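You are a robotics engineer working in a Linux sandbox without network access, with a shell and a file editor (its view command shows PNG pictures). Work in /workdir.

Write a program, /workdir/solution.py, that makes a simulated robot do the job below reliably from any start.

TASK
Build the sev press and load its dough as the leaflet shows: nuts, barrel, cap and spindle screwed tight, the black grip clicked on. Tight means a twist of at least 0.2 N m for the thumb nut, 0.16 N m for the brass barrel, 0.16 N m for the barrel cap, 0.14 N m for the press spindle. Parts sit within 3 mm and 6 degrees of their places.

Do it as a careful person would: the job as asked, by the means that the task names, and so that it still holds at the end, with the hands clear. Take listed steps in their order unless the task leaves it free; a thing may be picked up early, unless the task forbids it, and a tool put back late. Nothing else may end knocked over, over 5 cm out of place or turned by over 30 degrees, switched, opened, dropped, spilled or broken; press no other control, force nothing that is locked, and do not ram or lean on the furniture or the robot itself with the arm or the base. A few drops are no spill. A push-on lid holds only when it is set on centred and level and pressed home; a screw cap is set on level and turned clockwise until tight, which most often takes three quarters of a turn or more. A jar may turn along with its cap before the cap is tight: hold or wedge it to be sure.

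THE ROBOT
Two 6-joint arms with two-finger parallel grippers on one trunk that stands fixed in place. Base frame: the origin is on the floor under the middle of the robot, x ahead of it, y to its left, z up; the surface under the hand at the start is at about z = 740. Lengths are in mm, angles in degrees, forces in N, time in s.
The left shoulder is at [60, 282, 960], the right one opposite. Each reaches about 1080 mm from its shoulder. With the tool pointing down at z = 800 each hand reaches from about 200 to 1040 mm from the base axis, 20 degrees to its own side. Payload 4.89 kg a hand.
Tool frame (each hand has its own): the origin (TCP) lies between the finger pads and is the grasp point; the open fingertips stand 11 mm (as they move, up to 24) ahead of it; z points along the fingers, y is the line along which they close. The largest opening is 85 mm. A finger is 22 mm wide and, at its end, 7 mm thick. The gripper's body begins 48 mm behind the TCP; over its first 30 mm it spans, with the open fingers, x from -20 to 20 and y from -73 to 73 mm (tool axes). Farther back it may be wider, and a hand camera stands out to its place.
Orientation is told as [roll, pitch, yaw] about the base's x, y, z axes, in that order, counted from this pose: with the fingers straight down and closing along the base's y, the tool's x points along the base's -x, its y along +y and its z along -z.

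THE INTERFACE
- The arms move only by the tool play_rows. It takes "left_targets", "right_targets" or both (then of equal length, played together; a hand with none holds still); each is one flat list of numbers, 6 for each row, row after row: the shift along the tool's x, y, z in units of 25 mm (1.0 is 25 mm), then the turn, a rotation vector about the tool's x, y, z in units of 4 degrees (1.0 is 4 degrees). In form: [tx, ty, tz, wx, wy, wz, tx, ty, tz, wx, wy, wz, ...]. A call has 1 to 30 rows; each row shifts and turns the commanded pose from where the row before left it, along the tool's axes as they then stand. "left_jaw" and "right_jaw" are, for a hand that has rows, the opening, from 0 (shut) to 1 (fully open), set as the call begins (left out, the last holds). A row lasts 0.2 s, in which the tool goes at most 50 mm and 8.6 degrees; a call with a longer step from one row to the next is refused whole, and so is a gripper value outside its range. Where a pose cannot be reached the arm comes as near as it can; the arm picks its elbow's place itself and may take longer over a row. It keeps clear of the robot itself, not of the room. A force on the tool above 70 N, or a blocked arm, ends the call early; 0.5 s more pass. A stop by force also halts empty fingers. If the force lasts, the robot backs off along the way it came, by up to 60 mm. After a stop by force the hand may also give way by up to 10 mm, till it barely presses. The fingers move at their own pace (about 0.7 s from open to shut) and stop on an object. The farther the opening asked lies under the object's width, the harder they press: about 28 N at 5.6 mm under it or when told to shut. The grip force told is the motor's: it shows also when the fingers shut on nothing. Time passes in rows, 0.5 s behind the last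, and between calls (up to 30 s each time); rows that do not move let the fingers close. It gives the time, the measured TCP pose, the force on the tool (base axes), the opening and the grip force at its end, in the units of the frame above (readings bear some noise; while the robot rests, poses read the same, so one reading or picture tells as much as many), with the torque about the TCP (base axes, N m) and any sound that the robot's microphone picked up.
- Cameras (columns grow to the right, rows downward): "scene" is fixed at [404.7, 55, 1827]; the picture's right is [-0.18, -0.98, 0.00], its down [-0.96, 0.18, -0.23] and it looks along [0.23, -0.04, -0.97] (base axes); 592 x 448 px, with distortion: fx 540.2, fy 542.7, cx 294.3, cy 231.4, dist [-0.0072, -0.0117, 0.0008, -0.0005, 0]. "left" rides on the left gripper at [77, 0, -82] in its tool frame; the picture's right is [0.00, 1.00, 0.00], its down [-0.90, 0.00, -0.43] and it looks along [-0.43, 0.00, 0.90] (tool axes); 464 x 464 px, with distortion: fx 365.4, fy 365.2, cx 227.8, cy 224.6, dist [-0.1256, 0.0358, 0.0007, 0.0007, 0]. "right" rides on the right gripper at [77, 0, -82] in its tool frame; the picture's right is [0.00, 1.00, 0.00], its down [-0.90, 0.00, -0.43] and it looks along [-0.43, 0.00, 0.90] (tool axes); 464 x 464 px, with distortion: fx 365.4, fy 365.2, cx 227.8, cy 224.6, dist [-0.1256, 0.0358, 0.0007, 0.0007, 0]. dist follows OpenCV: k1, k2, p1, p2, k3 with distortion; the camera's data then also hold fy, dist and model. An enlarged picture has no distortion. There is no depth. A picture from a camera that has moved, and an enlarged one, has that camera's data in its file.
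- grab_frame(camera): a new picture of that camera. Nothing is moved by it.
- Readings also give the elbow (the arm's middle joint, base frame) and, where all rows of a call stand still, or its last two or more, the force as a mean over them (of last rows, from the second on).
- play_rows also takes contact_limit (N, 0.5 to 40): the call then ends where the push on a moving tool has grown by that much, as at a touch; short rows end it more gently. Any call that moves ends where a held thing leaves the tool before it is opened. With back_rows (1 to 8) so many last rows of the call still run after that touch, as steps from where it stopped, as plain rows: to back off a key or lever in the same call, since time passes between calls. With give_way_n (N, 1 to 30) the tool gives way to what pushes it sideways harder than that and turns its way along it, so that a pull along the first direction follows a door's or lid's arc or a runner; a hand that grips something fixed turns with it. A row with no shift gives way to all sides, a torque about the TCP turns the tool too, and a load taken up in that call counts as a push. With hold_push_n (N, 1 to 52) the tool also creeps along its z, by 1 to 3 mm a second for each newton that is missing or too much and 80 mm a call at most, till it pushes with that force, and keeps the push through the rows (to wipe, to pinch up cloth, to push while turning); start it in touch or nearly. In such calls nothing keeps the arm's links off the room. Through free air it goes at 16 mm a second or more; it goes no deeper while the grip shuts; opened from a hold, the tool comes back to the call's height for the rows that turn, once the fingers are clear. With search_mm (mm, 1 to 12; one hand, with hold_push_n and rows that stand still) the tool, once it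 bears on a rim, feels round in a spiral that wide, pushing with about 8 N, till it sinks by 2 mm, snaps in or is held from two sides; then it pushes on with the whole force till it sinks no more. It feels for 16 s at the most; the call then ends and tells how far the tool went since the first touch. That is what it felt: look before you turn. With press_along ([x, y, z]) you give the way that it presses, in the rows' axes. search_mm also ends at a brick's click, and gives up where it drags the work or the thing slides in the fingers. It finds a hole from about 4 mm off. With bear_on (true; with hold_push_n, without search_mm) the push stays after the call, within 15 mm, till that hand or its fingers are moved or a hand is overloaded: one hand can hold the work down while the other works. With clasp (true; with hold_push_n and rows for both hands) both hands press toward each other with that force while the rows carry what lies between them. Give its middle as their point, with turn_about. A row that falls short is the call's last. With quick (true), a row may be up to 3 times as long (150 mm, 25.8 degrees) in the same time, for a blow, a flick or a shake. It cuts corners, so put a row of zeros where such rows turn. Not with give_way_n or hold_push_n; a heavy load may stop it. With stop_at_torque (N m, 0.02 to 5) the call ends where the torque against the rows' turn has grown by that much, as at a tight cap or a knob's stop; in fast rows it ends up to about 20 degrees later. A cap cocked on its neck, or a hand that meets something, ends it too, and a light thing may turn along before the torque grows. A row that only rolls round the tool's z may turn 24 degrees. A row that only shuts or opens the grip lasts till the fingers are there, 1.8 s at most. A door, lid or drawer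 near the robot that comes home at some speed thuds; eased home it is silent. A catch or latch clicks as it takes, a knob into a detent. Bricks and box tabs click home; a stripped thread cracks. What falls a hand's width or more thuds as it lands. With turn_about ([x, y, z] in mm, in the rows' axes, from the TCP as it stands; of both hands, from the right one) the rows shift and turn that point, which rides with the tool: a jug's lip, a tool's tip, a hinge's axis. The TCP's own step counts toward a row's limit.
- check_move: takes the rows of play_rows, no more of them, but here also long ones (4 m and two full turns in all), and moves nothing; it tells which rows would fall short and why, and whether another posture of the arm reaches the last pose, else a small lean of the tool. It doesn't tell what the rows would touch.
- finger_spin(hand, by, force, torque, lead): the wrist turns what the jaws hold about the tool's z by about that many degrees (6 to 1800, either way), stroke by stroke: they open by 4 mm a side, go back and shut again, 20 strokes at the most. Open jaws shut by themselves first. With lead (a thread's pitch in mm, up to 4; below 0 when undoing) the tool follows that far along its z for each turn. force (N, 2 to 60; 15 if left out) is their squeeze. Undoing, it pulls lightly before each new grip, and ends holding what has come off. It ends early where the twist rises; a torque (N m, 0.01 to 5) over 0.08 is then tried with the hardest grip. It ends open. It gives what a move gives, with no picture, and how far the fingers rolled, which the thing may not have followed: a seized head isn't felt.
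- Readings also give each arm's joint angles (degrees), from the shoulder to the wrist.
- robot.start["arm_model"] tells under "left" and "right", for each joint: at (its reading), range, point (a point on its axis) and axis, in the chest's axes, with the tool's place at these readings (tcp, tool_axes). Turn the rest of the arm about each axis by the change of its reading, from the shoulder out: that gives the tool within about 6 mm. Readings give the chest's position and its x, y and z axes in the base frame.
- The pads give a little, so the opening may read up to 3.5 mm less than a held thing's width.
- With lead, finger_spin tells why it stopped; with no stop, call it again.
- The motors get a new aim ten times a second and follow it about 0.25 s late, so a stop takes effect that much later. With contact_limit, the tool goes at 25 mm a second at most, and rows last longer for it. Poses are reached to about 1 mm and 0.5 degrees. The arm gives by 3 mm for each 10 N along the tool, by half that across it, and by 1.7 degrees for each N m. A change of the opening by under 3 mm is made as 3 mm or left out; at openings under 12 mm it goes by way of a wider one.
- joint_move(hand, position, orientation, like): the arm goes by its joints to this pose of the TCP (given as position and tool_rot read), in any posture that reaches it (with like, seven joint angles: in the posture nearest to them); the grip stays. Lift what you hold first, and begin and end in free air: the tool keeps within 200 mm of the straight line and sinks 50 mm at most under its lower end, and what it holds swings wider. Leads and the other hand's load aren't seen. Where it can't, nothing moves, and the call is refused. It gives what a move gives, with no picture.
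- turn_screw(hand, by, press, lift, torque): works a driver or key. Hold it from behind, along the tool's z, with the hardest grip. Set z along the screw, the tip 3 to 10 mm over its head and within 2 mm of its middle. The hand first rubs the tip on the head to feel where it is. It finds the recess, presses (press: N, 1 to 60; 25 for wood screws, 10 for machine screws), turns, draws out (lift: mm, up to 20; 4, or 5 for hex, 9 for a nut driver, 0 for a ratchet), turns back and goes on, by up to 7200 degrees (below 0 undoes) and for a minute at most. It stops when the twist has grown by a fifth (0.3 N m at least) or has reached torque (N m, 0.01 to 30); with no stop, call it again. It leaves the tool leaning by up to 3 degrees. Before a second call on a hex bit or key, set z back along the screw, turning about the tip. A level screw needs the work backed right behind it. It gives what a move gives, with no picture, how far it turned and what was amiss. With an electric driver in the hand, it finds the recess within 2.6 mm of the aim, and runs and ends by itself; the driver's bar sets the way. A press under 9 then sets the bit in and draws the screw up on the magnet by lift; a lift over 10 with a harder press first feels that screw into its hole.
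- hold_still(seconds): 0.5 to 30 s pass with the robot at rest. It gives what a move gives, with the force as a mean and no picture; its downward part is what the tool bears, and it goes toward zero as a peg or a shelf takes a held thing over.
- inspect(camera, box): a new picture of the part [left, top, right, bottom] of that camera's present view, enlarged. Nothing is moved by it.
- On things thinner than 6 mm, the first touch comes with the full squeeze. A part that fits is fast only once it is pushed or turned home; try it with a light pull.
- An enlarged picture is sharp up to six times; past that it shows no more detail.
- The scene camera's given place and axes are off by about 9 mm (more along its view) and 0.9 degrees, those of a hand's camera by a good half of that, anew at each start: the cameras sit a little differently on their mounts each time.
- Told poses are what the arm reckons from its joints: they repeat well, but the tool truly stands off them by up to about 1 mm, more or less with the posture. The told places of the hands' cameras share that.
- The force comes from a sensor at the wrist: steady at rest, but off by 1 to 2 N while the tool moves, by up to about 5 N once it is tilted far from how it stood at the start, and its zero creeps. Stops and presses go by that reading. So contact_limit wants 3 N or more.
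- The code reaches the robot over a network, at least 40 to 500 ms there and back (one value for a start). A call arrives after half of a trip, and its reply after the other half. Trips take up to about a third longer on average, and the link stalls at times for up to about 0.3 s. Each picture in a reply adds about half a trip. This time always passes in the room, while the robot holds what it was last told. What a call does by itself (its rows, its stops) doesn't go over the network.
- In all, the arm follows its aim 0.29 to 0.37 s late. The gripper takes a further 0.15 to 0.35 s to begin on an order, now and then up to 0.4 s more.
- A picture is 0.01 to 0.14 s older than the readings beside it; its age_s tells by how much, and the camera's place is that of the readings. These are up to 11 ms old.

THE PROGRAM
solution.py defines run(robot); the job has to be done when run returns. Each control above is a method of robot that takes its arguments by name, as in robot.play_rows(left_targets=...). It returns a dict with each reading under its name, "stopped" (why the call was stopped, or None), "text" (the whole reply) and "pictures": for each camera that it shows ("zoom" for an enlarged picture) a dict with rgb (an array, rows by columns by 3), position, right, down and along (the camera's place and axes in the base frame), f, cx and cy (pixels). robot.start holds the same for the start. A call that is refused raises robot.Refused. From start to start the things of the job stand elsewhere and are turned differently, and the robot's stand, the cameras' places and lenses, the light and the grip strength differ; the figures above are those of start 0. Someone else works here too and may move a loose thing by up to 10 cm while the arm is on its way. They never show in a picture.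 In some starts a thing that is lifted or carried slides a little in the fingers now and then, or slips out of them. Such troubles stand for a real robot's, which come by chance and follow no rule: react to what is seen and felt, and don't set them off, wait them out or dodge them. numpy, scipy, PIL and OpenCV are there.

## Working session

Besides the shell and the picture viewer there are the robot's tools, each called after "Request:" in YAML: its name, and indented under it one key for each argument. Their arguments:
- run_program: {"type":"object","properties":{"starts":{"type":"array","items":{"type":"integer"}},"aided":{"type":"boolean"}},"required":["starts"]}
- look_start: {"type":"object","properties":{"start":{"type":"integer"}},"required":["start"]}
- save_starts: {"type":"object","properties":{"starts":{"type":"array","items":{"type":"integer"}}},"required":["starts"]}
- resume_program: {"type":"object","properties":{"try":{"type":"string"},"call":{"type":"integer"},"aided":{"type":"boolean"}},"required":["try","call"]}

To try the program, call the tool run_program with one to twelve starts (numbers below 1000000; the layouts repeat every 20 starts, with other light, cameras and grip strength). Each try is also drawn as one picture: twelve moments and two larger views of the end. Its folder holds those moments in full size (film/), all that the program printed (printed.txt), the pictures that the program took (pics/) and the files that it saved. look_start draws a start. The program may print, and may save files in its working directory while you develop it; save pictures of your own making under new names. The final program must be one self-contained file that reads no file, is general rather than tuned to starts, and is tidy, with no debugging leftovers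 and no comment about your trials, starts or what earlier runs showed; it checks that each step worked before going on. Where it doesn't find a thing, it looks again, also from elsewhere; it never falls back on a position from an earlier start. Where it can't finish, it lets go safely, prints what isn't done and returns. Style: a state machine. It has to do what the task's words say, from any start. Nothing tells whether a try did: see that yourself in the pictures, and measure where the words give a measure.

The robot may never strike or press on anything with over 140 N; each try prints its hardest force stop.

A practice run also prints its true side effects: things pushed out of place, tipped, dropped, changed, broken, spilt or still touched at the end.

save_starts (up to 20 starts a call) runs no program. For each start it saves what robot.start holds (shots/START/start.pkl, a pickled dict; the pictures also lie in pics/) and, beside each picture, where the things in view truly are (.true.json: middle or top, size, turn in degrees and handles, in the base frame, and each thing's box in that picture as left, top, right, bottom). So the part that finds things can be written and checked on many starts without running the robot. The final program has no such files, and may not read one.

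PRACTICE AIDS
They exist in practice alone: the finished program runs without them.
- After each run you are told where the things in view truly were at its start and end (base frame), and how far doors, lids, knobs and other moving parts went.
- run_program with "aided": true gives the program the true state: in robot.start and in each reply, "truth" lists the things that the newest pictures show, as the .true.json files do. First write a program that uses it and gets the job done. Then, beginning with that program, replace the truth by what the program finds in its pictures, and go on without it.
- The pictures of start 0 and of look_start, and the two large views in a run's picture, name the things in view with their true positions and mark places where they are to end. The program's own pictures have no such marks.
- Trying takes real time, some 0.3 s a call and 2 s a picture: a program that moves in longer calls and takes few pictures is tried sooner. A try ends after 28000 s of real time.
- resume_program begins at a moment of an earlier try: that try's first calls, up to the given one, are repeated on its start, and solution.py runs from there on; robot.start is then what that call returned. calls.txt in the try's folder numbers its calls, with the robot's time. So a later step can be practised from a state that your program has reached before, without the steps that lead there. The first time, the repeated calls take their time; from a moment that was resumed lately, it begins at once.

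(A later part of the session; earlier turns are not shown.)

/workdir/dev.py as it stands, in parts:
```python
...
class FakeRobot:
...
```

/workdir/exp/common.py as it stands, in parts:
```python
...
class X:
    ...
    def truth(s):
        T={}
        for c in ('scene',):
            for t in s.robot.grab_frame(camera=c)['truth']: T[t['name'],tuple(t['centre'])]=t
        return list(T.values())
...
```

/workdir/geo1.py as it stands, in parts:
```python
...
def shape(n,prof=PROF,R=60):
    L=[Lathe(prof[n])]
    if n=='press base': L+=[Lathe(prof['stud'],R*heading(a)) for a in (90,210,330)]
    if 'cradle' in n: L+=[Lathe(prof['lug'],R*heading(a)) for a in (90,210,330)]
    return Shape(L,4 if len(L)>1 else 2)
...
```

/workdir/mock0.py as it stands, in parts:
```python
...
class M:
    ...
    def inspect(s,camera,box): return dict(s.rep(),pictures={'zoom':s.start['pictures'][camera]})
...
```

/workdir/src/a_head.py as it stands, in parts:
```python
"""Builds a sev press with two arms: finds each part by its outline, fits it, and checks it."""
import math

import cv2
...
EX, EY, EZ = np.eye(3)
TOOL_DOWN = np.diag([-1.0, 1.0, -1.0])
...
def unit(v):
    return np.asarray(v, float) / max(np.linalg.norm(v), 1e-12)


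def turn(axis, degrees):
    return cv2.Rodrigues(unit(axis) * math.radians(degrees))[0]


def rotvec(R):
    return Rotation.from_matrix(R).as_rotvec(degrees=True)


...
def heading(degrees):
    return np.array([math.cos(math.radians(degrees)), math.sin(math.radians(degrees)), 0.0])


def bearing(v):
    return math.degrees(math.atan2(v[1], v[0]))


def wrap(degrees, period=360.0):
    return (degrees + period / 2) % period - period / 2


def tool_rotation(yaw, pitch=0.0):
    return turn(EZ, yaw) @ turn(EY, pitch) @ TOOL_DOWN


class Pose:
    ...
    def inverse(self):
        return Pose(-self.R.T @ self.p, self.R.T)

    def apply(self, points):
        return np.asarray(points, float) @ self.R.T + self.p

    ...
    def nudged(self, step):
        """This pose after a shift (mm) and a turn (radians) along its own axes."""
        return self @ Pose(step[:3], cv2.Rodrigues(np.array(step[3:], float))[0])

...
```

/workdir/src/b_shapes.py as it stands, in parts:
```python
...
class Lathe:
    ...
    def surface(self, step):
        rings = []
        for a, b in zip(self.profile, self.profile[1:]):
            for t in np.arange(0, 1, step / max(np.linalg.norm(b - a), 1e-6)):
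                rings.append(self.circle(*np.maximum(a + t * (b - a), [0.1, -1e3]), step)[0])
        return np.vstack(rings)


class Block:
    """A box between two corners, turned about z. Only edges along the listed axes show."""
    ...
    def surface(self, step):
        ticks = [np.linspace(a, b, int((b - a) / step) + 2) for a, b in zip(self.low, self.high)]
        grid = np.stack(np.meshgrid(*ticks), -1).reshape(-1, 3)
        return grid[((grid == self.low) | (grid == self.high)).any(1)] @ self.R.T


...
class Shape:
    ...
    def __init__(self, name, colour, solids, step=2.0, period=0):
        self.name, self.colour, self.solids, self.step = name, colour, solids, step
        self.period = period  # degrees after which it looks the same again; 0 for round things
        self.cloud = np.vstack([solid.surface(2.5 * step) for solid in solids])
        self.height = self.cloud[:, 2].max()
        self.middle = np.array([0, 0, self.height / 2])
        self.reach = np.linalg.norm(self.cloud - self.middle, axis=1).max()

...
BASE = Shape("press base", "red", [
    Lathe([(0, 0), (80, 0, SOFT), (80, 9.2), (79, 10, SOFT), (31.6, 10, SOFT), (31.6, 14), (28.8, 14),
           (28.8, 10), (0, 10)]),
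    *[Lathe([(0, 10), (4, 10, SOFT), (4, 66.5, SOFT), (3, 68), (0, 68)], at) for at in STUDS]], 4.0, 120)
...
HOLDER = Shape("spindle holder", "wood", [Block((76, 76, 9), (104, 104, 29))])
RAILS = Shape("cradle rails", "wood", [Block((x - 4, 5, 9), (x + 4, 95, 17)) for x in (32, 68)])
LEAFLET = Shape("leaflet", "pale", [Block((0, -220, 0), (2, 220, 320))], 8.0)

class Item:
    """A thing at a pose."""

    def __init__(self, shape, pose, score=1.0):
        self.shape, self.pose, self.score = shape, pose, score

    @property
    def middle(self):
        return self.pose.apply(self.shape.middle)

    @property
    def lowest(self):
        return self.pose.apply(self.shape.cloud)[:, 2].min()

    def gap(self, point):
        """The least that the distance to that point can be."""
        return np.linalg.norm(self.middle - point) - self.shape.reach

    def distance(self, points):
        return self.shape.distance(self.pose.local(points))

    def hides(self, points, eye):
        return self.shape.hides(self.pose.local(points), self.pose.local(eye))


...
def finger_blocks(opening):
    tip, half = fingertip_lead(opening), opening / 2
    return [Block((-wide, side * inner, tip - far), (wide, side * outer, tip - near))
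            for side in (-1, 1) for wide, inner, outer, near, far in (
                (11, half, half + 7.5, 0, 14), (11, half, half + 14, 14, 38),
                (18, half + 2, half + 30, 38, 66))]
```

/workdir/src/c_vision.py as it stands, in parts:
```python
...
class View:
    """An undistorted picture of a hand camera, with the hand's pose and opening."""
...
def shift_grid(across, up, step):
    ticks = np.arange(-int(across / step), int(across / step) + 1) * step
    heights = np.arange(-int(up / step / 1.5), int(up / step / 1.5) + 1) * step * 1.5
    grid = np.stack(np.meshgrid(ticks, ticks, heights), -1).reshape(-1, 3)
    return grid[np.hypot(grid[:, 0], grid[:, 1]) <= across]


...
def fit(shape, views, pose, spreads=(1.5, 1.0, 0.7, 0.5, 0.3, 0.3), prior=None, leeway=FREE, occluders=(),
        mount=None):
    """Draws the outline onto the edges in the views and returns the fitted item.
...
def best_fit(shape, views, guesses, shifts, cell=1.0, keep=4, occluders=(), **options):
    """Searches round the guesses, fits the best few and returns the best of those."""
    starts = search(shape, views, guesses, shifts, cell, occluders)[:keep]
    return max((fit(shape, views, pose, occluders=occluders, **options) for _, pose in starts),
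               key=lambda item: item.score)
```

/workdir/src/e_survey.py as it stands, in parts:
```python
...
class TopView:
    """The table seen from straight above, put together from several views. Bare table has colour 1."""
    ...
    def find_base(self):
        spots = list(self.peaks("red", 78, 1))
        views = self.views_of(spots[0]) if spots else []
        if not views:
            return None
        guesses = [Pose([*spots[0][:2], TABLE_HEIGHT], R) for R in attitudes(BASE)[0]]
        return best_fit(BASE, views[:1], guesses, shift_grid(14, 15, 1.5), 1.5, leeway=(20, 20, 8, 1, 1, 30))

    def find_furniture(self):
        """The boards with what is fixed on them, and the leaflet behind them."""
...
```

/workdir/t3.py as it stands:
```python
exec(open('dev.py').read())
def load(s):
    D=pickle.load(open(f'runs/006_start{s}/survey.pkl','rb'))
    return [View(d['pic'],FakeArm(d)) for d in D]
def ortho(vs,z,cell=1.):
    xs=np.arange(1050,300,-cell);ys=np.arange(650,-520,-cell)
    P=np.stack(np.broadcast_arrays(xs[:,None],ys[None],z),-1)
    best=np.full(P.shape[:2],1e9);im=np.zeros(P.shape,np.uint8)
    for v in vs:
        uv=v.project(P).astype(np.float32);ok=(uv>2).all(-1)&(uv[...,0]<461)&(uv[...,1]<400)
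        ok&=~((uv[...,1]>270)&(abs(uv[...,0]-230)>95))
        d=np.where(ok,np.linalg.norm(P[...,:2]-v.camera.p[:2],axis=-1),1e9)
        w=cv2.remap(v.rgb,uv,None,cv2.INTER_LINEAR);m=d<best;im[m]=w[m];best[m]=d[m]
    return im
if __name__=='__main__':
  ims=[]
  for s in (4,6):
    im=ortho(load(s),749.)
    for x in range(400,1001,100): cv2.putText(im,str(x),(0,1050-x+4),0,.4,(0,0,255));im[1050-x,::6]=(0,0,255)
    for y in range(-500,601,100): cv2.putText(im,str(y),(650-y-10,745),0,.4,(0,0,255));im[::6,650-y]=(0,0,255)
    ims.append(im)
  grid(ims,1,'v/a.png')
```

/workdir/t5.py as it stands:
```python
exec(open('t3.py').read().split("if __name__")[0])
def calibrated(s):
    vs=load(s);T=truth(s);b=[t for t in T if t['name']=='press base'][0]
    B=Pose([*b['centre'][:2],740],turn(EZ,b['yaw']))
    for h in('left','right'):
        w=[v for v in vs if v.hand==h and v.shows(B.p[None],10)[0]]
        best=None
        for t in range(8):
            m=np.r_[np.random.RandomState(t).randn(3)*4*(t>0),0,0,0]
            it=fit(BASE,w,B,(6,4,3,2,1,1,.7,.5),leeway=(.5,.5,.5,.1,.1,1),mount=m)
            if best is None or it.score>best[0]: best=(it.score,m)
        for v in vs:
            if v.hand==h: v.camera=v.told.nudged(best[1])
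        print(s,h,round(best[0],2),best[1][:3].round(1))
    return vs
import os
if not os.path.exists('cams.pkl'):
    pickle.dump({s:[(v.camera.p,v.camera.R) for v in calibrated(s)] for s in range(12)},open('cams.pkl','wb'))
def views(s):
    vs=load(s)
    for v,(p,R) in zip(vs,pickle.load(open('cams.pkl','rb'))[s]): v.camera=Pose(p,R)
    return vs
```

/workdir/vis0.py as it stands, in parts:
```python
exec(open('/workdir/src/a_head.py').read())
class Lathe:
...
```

View /workdir/v/a.png

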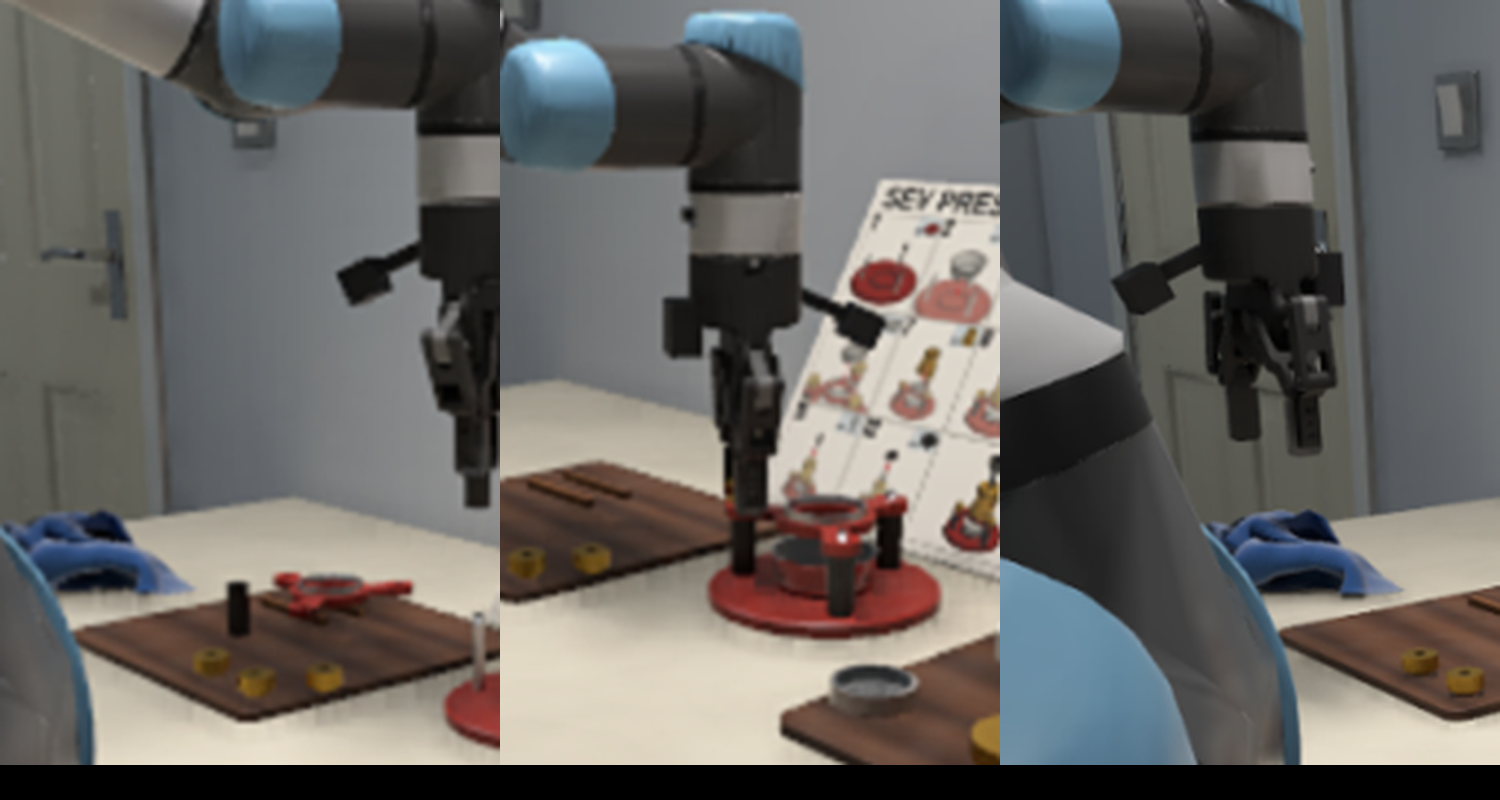

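```bash
cd /workdir && cat > src/d_arm.py <<'E'


# ---------------------------------------------------------------- arms

UPPER_ARM, FOREARM, WRIST_ASIDE, WRIST_AHEAD, TOOL_LENGTH = 425.0, 392.2, 133.5, 100.0, 242.0
CAMERA_AT, CAMERA_LOOKS = np.array([77.0, 0.0, -81.0]), unit([-0.43, 0.0, 0.903])
FULL_OPENING, SPIN_LIMIT = 85.0, 166.0
ROW_SHIFT, ROW_TURN, ROW_ROLL, MOST_ROWS = 48.0, 8.4, 23.8, 30
STILL = np.zeros(6)


class Setback(Exception):
    """A step did not go as it should; the state machine decides what to do about it."""


class Posture:
    """The arm's swing about its column, and the wrist's nod, lean and spin (degrees)."""

    def __init__(self, angles, joints, margin):
        self.angles, self.joints, self.margin = np.array(angles), joints, margin

    @property
    def spin(self):
        return self.angles[3]


def wrist_rotation(angles):
    swung, nod, lean, spin = angles
    return turn(EZ, swung) @ turn(EY, nod) @ turn(EX, lean) @ turn(EZ, spin) @ TOOL_DOWN


def rolls(degrees, rate=ROW_ROLL):
    """Rows that turn the tool about its own axis; clockwise, seen from behind it, if positive."""
    count = math.ceil(abs(degrees) / rate)
    return [np.array([0, 0, 0, 0, 0, degrees / count]) for _ in range(count)]


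class Arm:
    def __init__(self, robot, name, readings):
        self.robot, self.name, self.readings = robot, name, readings
        self.side = 1 if name == "left" else -1
        model = robot.start["arm_model"][name]
        self.column = np.array(model["point"][0]) + robot.start["chest position"]
        self.lens = robot.start["pictures"][name]
        self.mount = np.zeros(6)
        self.load = None  # the item in the fingers, its pose given in the tool's frame
        self.heard = ""

    # What the arm knows of itself

    def reading(self, key):
        return self.readings[f"{self.name}_{key}"]

    @property
    def pose(self):
        angles = Rotation.from_euler("xyz", self.reading("tool_rot"), degrees=True)
        return Pose(self.reading("position"), angles.as_matrix() @ TOOL_DOWN)

    @property
    def opening(self):
        return self.reading("gripper_width")

    @property
    def spin(self):
        return self.posture(self.pose).spin

    @property
    def held(self):
        return Item(self.load.shape, self.pose @ self.load.pose)

    def posture(self, pose):
        """The arm's posture at that pose; its margin is negative where the pose is out of reach."""
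        wrist = pose.p - TOOL_LENGTH * pose.axis - self.column
        out = max(math.hypot(wrist[0], wrist[1]), WRIST_ASIDE + 1)
        swung = bearing(wrist) + self.side * math.degrees(math.asin(WRIST_ASIDE / out))
        local = turn(EZ, -swung) @ pose.R @ TOOL_DOWN
        nod = math.atan2(local[0, 2], local[2, 2])
        lean = -math.degrees(math.asin(np.clip(local[1, 2], -1, 1)))
        spin = math.degrees(math.atan2(local[1, 0], local[1, 1]))
        joint = wrist - WRIST_AHEAD * (heading(swung) * math.cos(nod) - EZ * math.sin(nod))
        stretch = math.hypot(joint @ heading(swung), joint[2])
        margin = min(UPPER_ARM + FOREARM - 6 - stretch, stretch - 190, out - WRIST_ASIDE - 60, 72 - abs(lean),
                     50 - math.degrees(nod), math.degrees(nod) + 90, 50 if abs(spin) < SPIN_LIMIT + 3 else -1)
        joint = self.column + joint
        return Posture((swung, math.degrees(nod), lean, spin),
                       np.array([joint, joint + self.side * WRIST_ASIDE * heading(swung - 90)]), margin)

    def spun(self, pose, spin):
        """That pose, turned about the tool's axis till the wrist stands at that spin."""
        return Pose(pose.p, wrist_rotation([*self.posture(pose).angles[:3], spin]))

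    def line(self, start, goal, shift=ROW_SHIFT):
        """Poses from start to goal, one a row. The TCP goes straight; spin that is left over comes last."""
        a, b = self.posture(start).angles, self.posture(goal).angles
        count = max(1, math.ceil(np.linalg.norm(goal.p - start.p) / shift))
        steady = np.clip(a[3] - (b[0] - a[0]), -SPIN_LIMIT, SPIN_LIMIT)
        left_over = b[3] - steady - np.clip(b[3] - steady, -7 * count, 7 * count)
        b[3] -= left_over
        while True:
            poses = [Pose(start.p + t * (goal.p - start.p), wrist_rotation(a + t * (b - a)))
                     for t in np.arange(1, count + 1) / count]
            most = max(np.linalg.norm(rotvec(p.R.T @ q.R)) for p, q in zip([start] + poses, poses))
            if most <= ROW_TURN:
                break
            count = max(count + 1, int(count * most / ROW_TURN))
        for row in rolls(-left_over):
            poses.append(poses[-1] @ Pose(R=turn(EZ, row[5])))
        return poses

    # Moving

    def call(self, control, **arguments):
        reply = getattr(self.robot, control)(**arguments)
        self.readings.update(reply)
        self.heard += str(reply.get("heard", ""))
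        return reply

    def targets(self, rows):
        """Rows of (shift in mm, turn in degrees) as the robot takes them."""
        return {f"{self.name}_targets": (np.array(rows) / ([25] * 3 + [4] * 3)).round(5).ravel().tolist()}

    def play(self, rows, opening=None, **options):
        """Plays the rows. Returns why they were stopped, or None."""
        if opening is not None:
            options[f"{self.name}_jaw"] = float(np.clip(opening / FULL_OPENING, 0, 1))
        for first in range(0, len(rows), MOST_ROWS):
            stopped = self.call("play_rows", **self.targets(rows[first:first + MOST_ROWS]), **options)["stopped"]
            if stopped:
                return stopped
        return None

    def rows_through(self, poses):
        steps = [a.inverse() @ b for a, b in zip([self.pose] + poses, poses)]
        return [np.r_[step.p, rotvec(step.R)] for step in steps]

    def follow(self, poses, opening=None, **options):
        return self.play(self.rows_through(poses), opening, **options)

    def move(self, goal, opening=None, shift=ROW_SHIFT, **options):
        return self.follow(self.line(self.pose, goal, shift), opening, **options)

    def creep(self, goal, limit=4.0, shift=4.0):
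        """Moves slowly and stops at a touch. Returns why it stopped, or None."""
        return self.move(goal, shift=shift, contact_limit=limit)

    def settle(self, goal, within=0.5):
        """Moves to a pose close by and takes out what the arm falls short of it."""
        for _ in range(3):
            miss = self.pose.inverse() @ goal
            if np.linalg.norm(miss.p) < within and np.linalg.norm(rotvec(miss.R)) < within:
                break
            if self.move(goal, shift=15):
                break

    def set_jaws(self, opening, least_force=8.0):
        """Drives the fingers till they are at that opening or press on something."""
        for _ in range(4):
            self.play([STILL], opening)
            pressing = self.opening > opening and self.reading("gripper_force") > least_force
            if pressing or abs(self.opening - opening) < 2.5:
                break

    # Looking

    def look(self, point=None, radius=0.0):
        """A picture of the whole view, or enlarged round a ball at that point."""
        rows, columns = self.lens["rgb"].shape[:2]
        box = [0, 0, columns, rows]
        if point is not None:
            camera = self.pose @ Pose(CAMERA_AT, np.c_[EY, np.cross(CAMERA_LOOKS, EY), CAMERA_LOOKS])
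            seen = camera.nudged(self.mount).local(point)
            slant = seen[:2] / max(seen[2], 1)
            pixel = self.lens["f"] * slant * (1 + self.lens["dist"][0] * min(slant @ slant, 0.6))
            half = np.clip(1.1 * self.lens["f"] * radius / max(seen[2], 1), 42, min(rows, columns) / 2)
            middle = np.clip(pixel + [self.lens["cx"], self.lens["cy"]], half, [columns - half, rows - half])
            box = [int(round(v)) for v in (*(middle - half), *(middle + half))]
        return View(self.robot.inspect(camera=self.name, box=box)["pictures"]["zoom"], self)


def move_together(goals):
    """Moves both arms at once, each to its goal, in free air."""
    plans = {arm: arm.rows_through(arm.line(arm.pose, goal)) for arm, goal in goals.items()}
    count = max(map(len, plans.values()))
    for first in range(0, count, MOST_ROWS):
        targets = {}
        for arm, rows in plans.items():
            targets.update(arm.targets((rows + [STILL] * (count - len(rows)))[first:first + MOST_ROWS]))
        next(iter(plans)).call("play_rows", **targets)
E
cat > src/f_world.py <<'E'


# ---------------------------------------------------------------- the room, and ways through it

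BODY_BALLS = np.array([(0, y, -66, 24) for y in (-52, -26, 0, 26, 52)]
                      + [(0, 0, z, 46) for z in range(-115, -290, -29)]
                      + [(83, 0, -96, 29), (55, 0, -108, 16), (-45, 0, -103, 29)], float)
JOINT_RADIUS, FREE_AIR = 62.0, 12.0


@functools.lru_cache(maxsize=64)
def hand_balls(opening):
    """The hand as balls (x, y, z, radius) in the tool's frame."""
    blocks = finger_blocks(opening)
    points = np.vstack([block.surface(5.5 if block.high[2] > 5 else 12) for block in blocks])
    return np.vstack([np.c_[points, np.zeros(len(points))], BODY_BALLS])


class World:
    """What is known of the things on the table."""

    def __init__(self):
        self.table = TABLE_HEIGHT
        self.press = []  # the base, then each part that is fitted
        self.loose, self.furniture, self.cloths = [], [], None

    @property
    def base(self):
        return self.press[0]

    def shift_press(self, item, pose):
        """That part of the press is at this pose now, and the rest has gone along."""
        change = pose @ item.pose.inverse()
        for part in self.press:
            part.pose = change @ part.pose

    def near(self, point, radius, but=None):
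        """The things that may stand between a camera and that point."""
        items = self.press + self.loose + [item for item in self.furniture if item.shape is HOLDER]
        return [item for item in items if item is not but and item.gap(point) < radius]

    def gap(self, points, radii=0.0, but=None):
        """The least distance from these balls to anything, up to a little over FREE_AIR."""
        radii = radii + np.zeros(len(points))
        least = min((points[:, 2] - radii).min() - self.table, 2 * FREE_AIR)
        if self.cloths:
            least = min(least, max((self.cloths.distance(points) - radii).min(), 1.0))
        for item in self.press + self.loose + self.furniture:
            close = item.gap(points) - radii < least
            if item is not but and close.any():
                least = min(least, (item.distance(points[close]) - radii[close]).min())
        return least

    def clearance(self, arm, poses, opening, load=None, but=None):
        """How near the hand comes to anything at these poses; negative also if one is out of reach."""
        postures = [arm.posture(pose) for pose in poses]
        if min(posture.margin for posture in postures) < 0:
            return -100.0
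        balls = hand_balls(round(opening))
        if load is not None:
            points = load.pose.apply(load.shape.cloud[::3])
            balls = np.vstack([balls, np.c_[points, np.zeros(len(points))]])
        points = [pose.apply(balls[:, :3]) for pose in poses] + [posture.joints for posture in postures]
        radii = np.r_[np.tile(balls[:, 3], len(poses)), [JOINT_RADIUS] * 2 * len(poses)]
        return self.gap(np.vstack(points), radii, but)

    def route(self, arm, start, goal, opening, shift=ROW_SHIFT):
        """Poses that lead to the goal: straight if that is free, else up, across and down."""
        def clearance(a, b):
            return self.clearance(arm, arm.line(a, b, 14), opening, arm.load)

        def raised(pose, height, drawn_in):
            inward = unit((arm.column - pose.p) * [1, 1, 0]) * drawn_in
            return Pose([*(pose.p + inward)[:2], max(height, pose.p[2])], pose.R)

        if clearance(start, goal) >= FREE_AIR:
            return arm.line(start, goal, shift)
        leaving, arriving = (min(clearance(pose, pose), FREE_AIR) - 2 for pose in (start, goal))
        for drawn_in in (0, 50, 110):
            for height in np.arange(min(start.p[2], goal.p[2]) + 30, self.table + 400, 30):
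                up, down = raised(start, height, drawn_in), raised(goal, height, drawn_in)
                if (clearance(up, down) >= FREE_AIR and clearance(start, up) >= leaving
                        and clearance(down, goal) >= max(arriving, -5)):
                    legs = [(start, up), (up, down), (down, goal)]
                    return [pose for a, b in legs if a.p is not b.p and not a.same(b)
                            for pose in arm.line(a, b, shift)]
        raise Setback("there is no free way for the hand")

    def travel(self, arm, goal, opening=None, first=(), shift=ROW_SHIFT):
        """Goes through the first poses, then by a free way to the goal."""
        start = first[-1] if first else arm.pose
        poses = self.route(arm, start, goal, max(arm.opening, opening or 0), shift)
        stopped = arm.follow([*first, *poses], opening)
        if stopped:
            raise Setback(f"a move was stopped: {stopped}")

    def viewpoints(self, arm, point, height, spins):
        """Poses above the point from which the camera sees it, at as many of these spins as are free."""
        best = []
        for lift, drawn_in, lean in ((0, 0, 0), (30, 0, 0), (0, 25, 12), (40, 35, 12), (70, 50, 20), (110, 70, 25)):
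            outward = unit((point - arm.column) * [1, 1, 0])
            pose = Pose(point + (height + lift) * EZ - drawn_in * outward,
                        turn(np.cross(outward, EZ), lean) @ TOOL_DOWN)
            poses = [arm.spun(pose, spin) for spin in spins]
            poses = [pose for pose in poses if arm.posture(pose).margin > 8
                     and self.clearance(arm, [pose], FULL_OPENING) >= FREE_AIR]
            if len(poses) == len(spins):
                return poses
            best = max(best, poses, key=len)
        if not best:
            raise Setback("there is no place to look from")
        return best
E
python3 - <<'E'
s=open('/workdir/src/f_world.py').read()
s=s.replace('''if a.p is not b.p and not a.same(b)
                            for pose''','''if not a.same(b) for pose''')
open('/workdir/src/f_world.py','w').write(s)
s=open('/workdir/src/a_head.py').read()
s=s.replace('import math\n','import functools\nimport math\n')
s=s.replace('''    @property
    def axis(self):''','''    def same(self, other):
        return np.allclose(self.p, other.p) and np.allclose(self.R, other.R)

    @property
    def axis(self):''')
open('/workdir/src/a_head.py','w').write(s)
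s=open('/workdir/src/b_shapes.py').read()
s=s.replace('''    def gap(self, point):
        """The least that the distance to that point can be."""
        return np.linalg.norm(self.middle - point) - self.shape.reach''','''    def gap(self, points):
        """The least that the distance to these points can be."""
        return np.linalg.norm(self.pose.apply(self.shape.core) - points, axis=-1) - self.shape.reach''')
s=s.replace('''        self.reach = np.linalg.norm(self.cloud - self.middle, axis=1).max()''','''        self.core = self.middle if period or len(solids) == 1 and isinstance(solids[0], Lathe) else self.cloud.mean(0)
        self.reach = np.linalg.norm(self.cloud - self.core, axis=1).max()''')
s=s.replace('[Block((0, -220, 0), (2, 220, 320))], 8.0)','[Block((0, -220, 0), (2, 220, 320)), Block((2, -218, 30), (40, 218, 300), edges=())], 8.0)')
open('/workdir/src/b_shapes.py','w').write(s)
E
cat > src/g_calib.py <<'E'


def survey_views(arms):
    """Pictures of the whole table, both hands going side by side."""
    views, R = [], tool_rotation(0, 12)
    for x, y in ((400, 430), (560, 430), (720, 430), (720, 170), (560, 170), (400, 170)):
        eyes = {arm: np.array([x, y if arm.side > 0 else y - 500, TABLE_HEIGHT + 430]) for arm in arms}
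        move_together({arm: Pose(eye - R @ CAMERA_AT, R) for arm, eye in eyes.items()})
        views += [arm.look() for arm in arms]
    return views


def calibration_views(world, arm):
    """Pictures of the base from several sides, slants and distances."""
    middle = world.base.middle
    poses = world.viewpoints(arm, middle, 135, (100, 0, -100))
    outward = bearing(middle - arm.column)
    for aside, pitch, distance in ((-40, -22, 230), (25, 16, 300)):
        for back in (0, 30, 60, 90):
            R = tool_rotation(outward + aside, pitch)
            pose = Pose(middle - back * heading(outward) - R @ (CAMERA_AT + distance * CAMERA_LOOKS), R)
            if arm.posture(pose).margin > 8 and world.clearance(arm, [pose], FULL_OPENING) >= FREE_AIR:
                poses.append(pose)
                break
    views = []
    for pose in poses:
        world.travel(arm, pose, FULL_OPENING)
        views.append(arm.look(middle, 105))
    return views


def calibrate(views, guess):
    """Finds how the camera sits on its hand. Returns that offset and the base as this hand sees it."""
    guesses = [guess @ Pose(R=turn(EZ, yaw)) for yaw in (-3, 0, 3)]
    seen = [best_fit(BASE, [view], guesses, shift_grid(24, 24, 1.2), 1.2, 2, leeway=(20, 20, 20, 1, 1, 30))
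            for view in views]
    weights = np.repeat([item.score ** 2 for item in seen], 3)[:, None]
    system = np.vstack([np.c_[np.eye(3), -view.told.R] for view in views]) * weights
    prior = np.diag([0, 0, 0.1, 0.02, 0.02, 0.02])
    places = np.concatenate([item.pose.p - guess.p for item in seen]) * weights[:, 0]
    solved = np.linalg.lstsq(np.vstack([system, prior]), np.r_[places, np.zeros(6)], rcond=None)[0]
    mount = np.r_[solved[3:], np.zeros(3)]
    yaw = bearing(max(seen, key=lambda item: item.score).pose.R[:, 0])
    pose = Pose(guess.p + solved[:3], turn(EZ, yaw))
    base = fit(BASE, views, pose, (3, 2, 1.5, 1, 0.7, 0.5, 0.4, 0.3, 0.3), Pose([*pose.p[:2], TABLE_HEIGHT], pose.R),
               (20, 20, 1.0, 0.2, 0.2, 30), mount=mount)
    return mount, base
E
cat > exp/collect.py <<'E'
import pickle,json,time
def pack(v): return dict(rgb=v.rgb,p=v.told.p,R=v.told.R,f=v.f,c=v.centre+.5,h=v.hand,tp=v.tool.p,tR=v.tool.R,w=2*v.fingers[3].low[1])
def things(n):
    T={}
    for c in ['scene','left','right']:
        for t in json.load(open(f'/workdir/shots/{n%20}/pics/000_{c}.true.json'))['things']: T[(t['name'],tuple(t['centre']))]=t
    return list(T.values())
def layout(robot):
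    for n in range(20):
        st=pickle.load(open(f'/workdir/shots/{n}/start.pkl','rb'))
        if np.linalg.norm(np.array(st['left_position'])-robot.start['left_position'])<3: return n
def run(robot):
    rd=dict(robot.start);arms=[Arm(robot,h,rd) for h in('left','right')];W=World();out={}
    vs=survey_views(arms);out['survey']=[pack(v) for v in vs]
    tv=TopView(vs);W.press=[tv.find_base()];W.furniture=tv.find_furniture()
    T=things(layout(robot))
    for a in arms:
        cv=calibration_views(W,a);out['cal',a.name]=[pack(v) for v in cv]
        a.mount,b=calibrate(cv,Pose([*W.base.pose.p[:2],740],W.base.pose.R))
        print(a.name,len(cv),round(b.score,2),b.pose.p.round(1),a.mount[:3].round(1),'t',rd['t'])
        out['mount',a.name]=a.mount
        for t in T:
            c=np.array(t['centre'])
            if (t['tilt']>2 or 'spindle' in t['name']) and (c[1]>b.pose.p[1])==(a.side>0):
                L=[]
                for pose in W.viewpoints(a,c,110,(-60,60)):
                    W.travel(a,pose);L.append(pack(a.look(c,85 if 'cradle' in t['name'] else 55 if 'spindle' in t['name'] or 'barrel' in t['name'] else 42)))
                out.setdefault('close',[]).append((t,L))
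        if a.side>0: W.travel(a,Pose([450,480,1080],TOOL_DOWN))
    pickle.dump(out,open('data.pkl','wb'))
E
cat > t8.py <<'E'
exec(open('t5.py').read())
for s in range(12):
    vs=load(s);tv=TopView(vs);base=tv.find_base();F=tv.find_furniture()
    b=[t for t in truth(s) if t['name']=='press base'][0]
    W=World();W.press=[base];W.furniture=F
    r=FakeRobot(s);n=[]
    for h in('left','right'):
        a=Arm(r,h,dict(r.start));P=[]
        W.travel=lambda a,p,o:P.append(p);a.look=lambda *x:0
        calibration_views(W,a);n.append(len(P))
    print(s,round(base.score,2),(base.middle-b['centre']).round(),round(wrap(bearing(base.pose.R[:,0])-b['yaw'],120)),[(f.shape.name[-5:],f.pose.p[:2].round().tolist(),round(bearing(f.pose.R[:,0]))) for f in F],n)
E
python3 t8.py
```

```text
Traceback (most recent call last):
  File "/workdir/t8.py", line 3, in <module>
    vs=load(s);tv=TopView(vs);base=tv.find_base();F=tv.find_furniture()
                                                    ~~~~~~~~~~~~~~~~~^^
  File "/workdir/src/e_survey.py", line 118, in find_furniture
    board = best_fit(BOARD, views, guesses, shift_grid(40, 0, 2), 2.5, 2, spreads=(4, 3, 2, 1, 1),
  File "/workdir/src/c_vision.py", line 172, in best_fit
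    starts = search(shape, views, guesses, shifts, cell, occluders)[:keep]
             ~~~~~~^^^^^^^^^^^^^^^^^^^^^^^^^^^^^^^^^^^^^^^^^^^^^^^^
  File "/workdir/src/c_vision.py", line 106, in search
    results.append((total[best] / count, guess.moved(shifts[best])))
                    ~~~~~^^^^^^
TypeError: 'int' object is not subscriptable
```

```bash
cd /workdir && ls -la . src exp && wc -l src/*.py exp/*.py
```

```text
.:
total 224
drwxr-xr-x  9 agent agent  4096 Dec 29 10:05 .
drwxr-xr-x 22 root  root   4096 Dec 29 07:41 ..
-rw-r--r--  1 agent agent 23972 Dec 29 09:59 cams.pkl
-rw-r--r--  1 agent agent  1797 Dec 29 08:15 dev.py
drwxr-xr-x  2 agent agent  4096 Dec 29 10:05 exp
-rw-r--r--  1 agent agent  8289 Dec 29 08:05 geo.pkl
-rw-r--r--  1 agent agent  2232 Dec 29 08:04 geo1.py
-rw-r--r--  1 agent agent  2039 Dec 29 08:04 geo2.py
-rw-r--r--  1 agent agent  4034 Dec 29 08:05 geo3.py
-rw-r--r--  1 agent agent  2546 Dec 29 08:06 geo4.py
-rwxr-xr-x  1 agent agent   276 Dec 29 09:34 last.sh
-rw-r--r--  1 agent agent  2441 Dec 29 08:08 lib0.py
-rw-r--r--  1 agent agent  1744 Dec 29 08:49 mock0.py
-rw-r--r--  1 agent agent   674 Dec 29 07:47 mont.py
-rw-r--r--  1 agent agent   480 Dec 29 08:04 mounts0.pkl
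drwxr-xr-x  2 agent agent  4096 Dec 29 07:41 pics
drwxr-xr-x 26 agent agent  4096 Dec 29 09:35 runs
drwxr-xr-x 22 agent agent  4096 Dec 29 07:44 shots
-rw-r--r--  1 agent agent 33973 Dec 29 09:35 solution.py
drwxr-xr-x  2 agent agent  4096 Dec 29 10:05 src
drwxr-xr-x  3 agent agent  4096 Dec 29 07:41 start0
-rw-r--r--  1 agent agent   601 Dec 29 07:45 survey.py
-rw-r--r--  1 agent agent 27258 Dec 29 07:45 survey.txt
-rw-r--r--  1 agent agent  1168 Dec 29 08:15 t1.py
-rw-r--r--  1 agent agent  1249 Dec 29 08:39 t2.py
-rw-r--r--  1 agent agent  1049 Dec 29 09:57 t3.py
-rw-r--r--  1 agent agent  1679 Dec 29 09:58 t4.py
-rw-r--r--  1 agent agent   992 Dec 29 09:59 t5.py
-rw-r--r--  1 agent agent  1149 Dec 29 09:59 t6.py
-rw-r--r--  1 agent agent  1945 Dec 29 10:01 t7.py
-rw-r--r--  1 agent agent   635 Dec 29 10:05 t8.py
drwxr-xr-x  2 agent agent  4096 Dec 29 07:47 v
-rw-r--r--  1 agent agent  4605 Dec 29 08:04 vis0.py

exp:
total 32
drwxr-xr-x 2 agent agent 4096 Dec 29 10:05 .
drwxr-xr-x 9 agent agent 4096 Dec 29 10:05 ..
-rw-r--r-- 1 agent agent 1713 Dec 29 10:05 collect.py
-rw-r--r-- 1 agent agent 2432 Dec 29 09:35 common.py
-rw-r--r-- 1 agent agent 2169 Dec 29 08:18 e1.py
-rw-r--r-- 1 agent agent 3710 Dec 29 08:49 e2.py
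-rw-r--r-- 1 agent agent 1519 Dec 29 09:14 e3.py
-rw-r--r-- 1 agent agent 2709 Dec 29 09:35 e4.py

src:
total 72
drwxr-xr-x 2 agent agent  4096 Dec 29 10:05 .
drwxr-xr-x 9 agent agent  4096 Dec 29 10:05 ..
-rw-r--r-- 1 agent agent  2389 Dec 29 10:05 a_head.py
-rw-r--r-- 1 agent agent 10948 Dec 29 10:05 b_shapes.py
-rw-r--r-- 1 agent agent  9633 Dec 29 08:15 c_vision.py
-rw-r--r-- 1 agent agent  8439 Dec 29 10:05 d_arm.py
-rw-r--r-- 1 agent agent 10262 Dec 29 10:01 e_survey.py
-rw-r--r-- 1 agent agent  5618 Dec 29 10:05 f_world.py
-rw-r--r-- 1 agent agent  2399 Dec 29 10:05 g_calib.py
   90 src/a_head.py
  223 src/b_shapes.py
  175 src/c_vision.py
  188 src/d_arm.py
  188 src/e_survey.py
  111 src/f_world.py
   47 src/g_calib.py
   30 exp/collect.py
   51 exp/common.py
   44 exp/e1.py
   60 exp/e2.py
   24 exp/e3.py
   45 exp/e4.py
 1276 total
```

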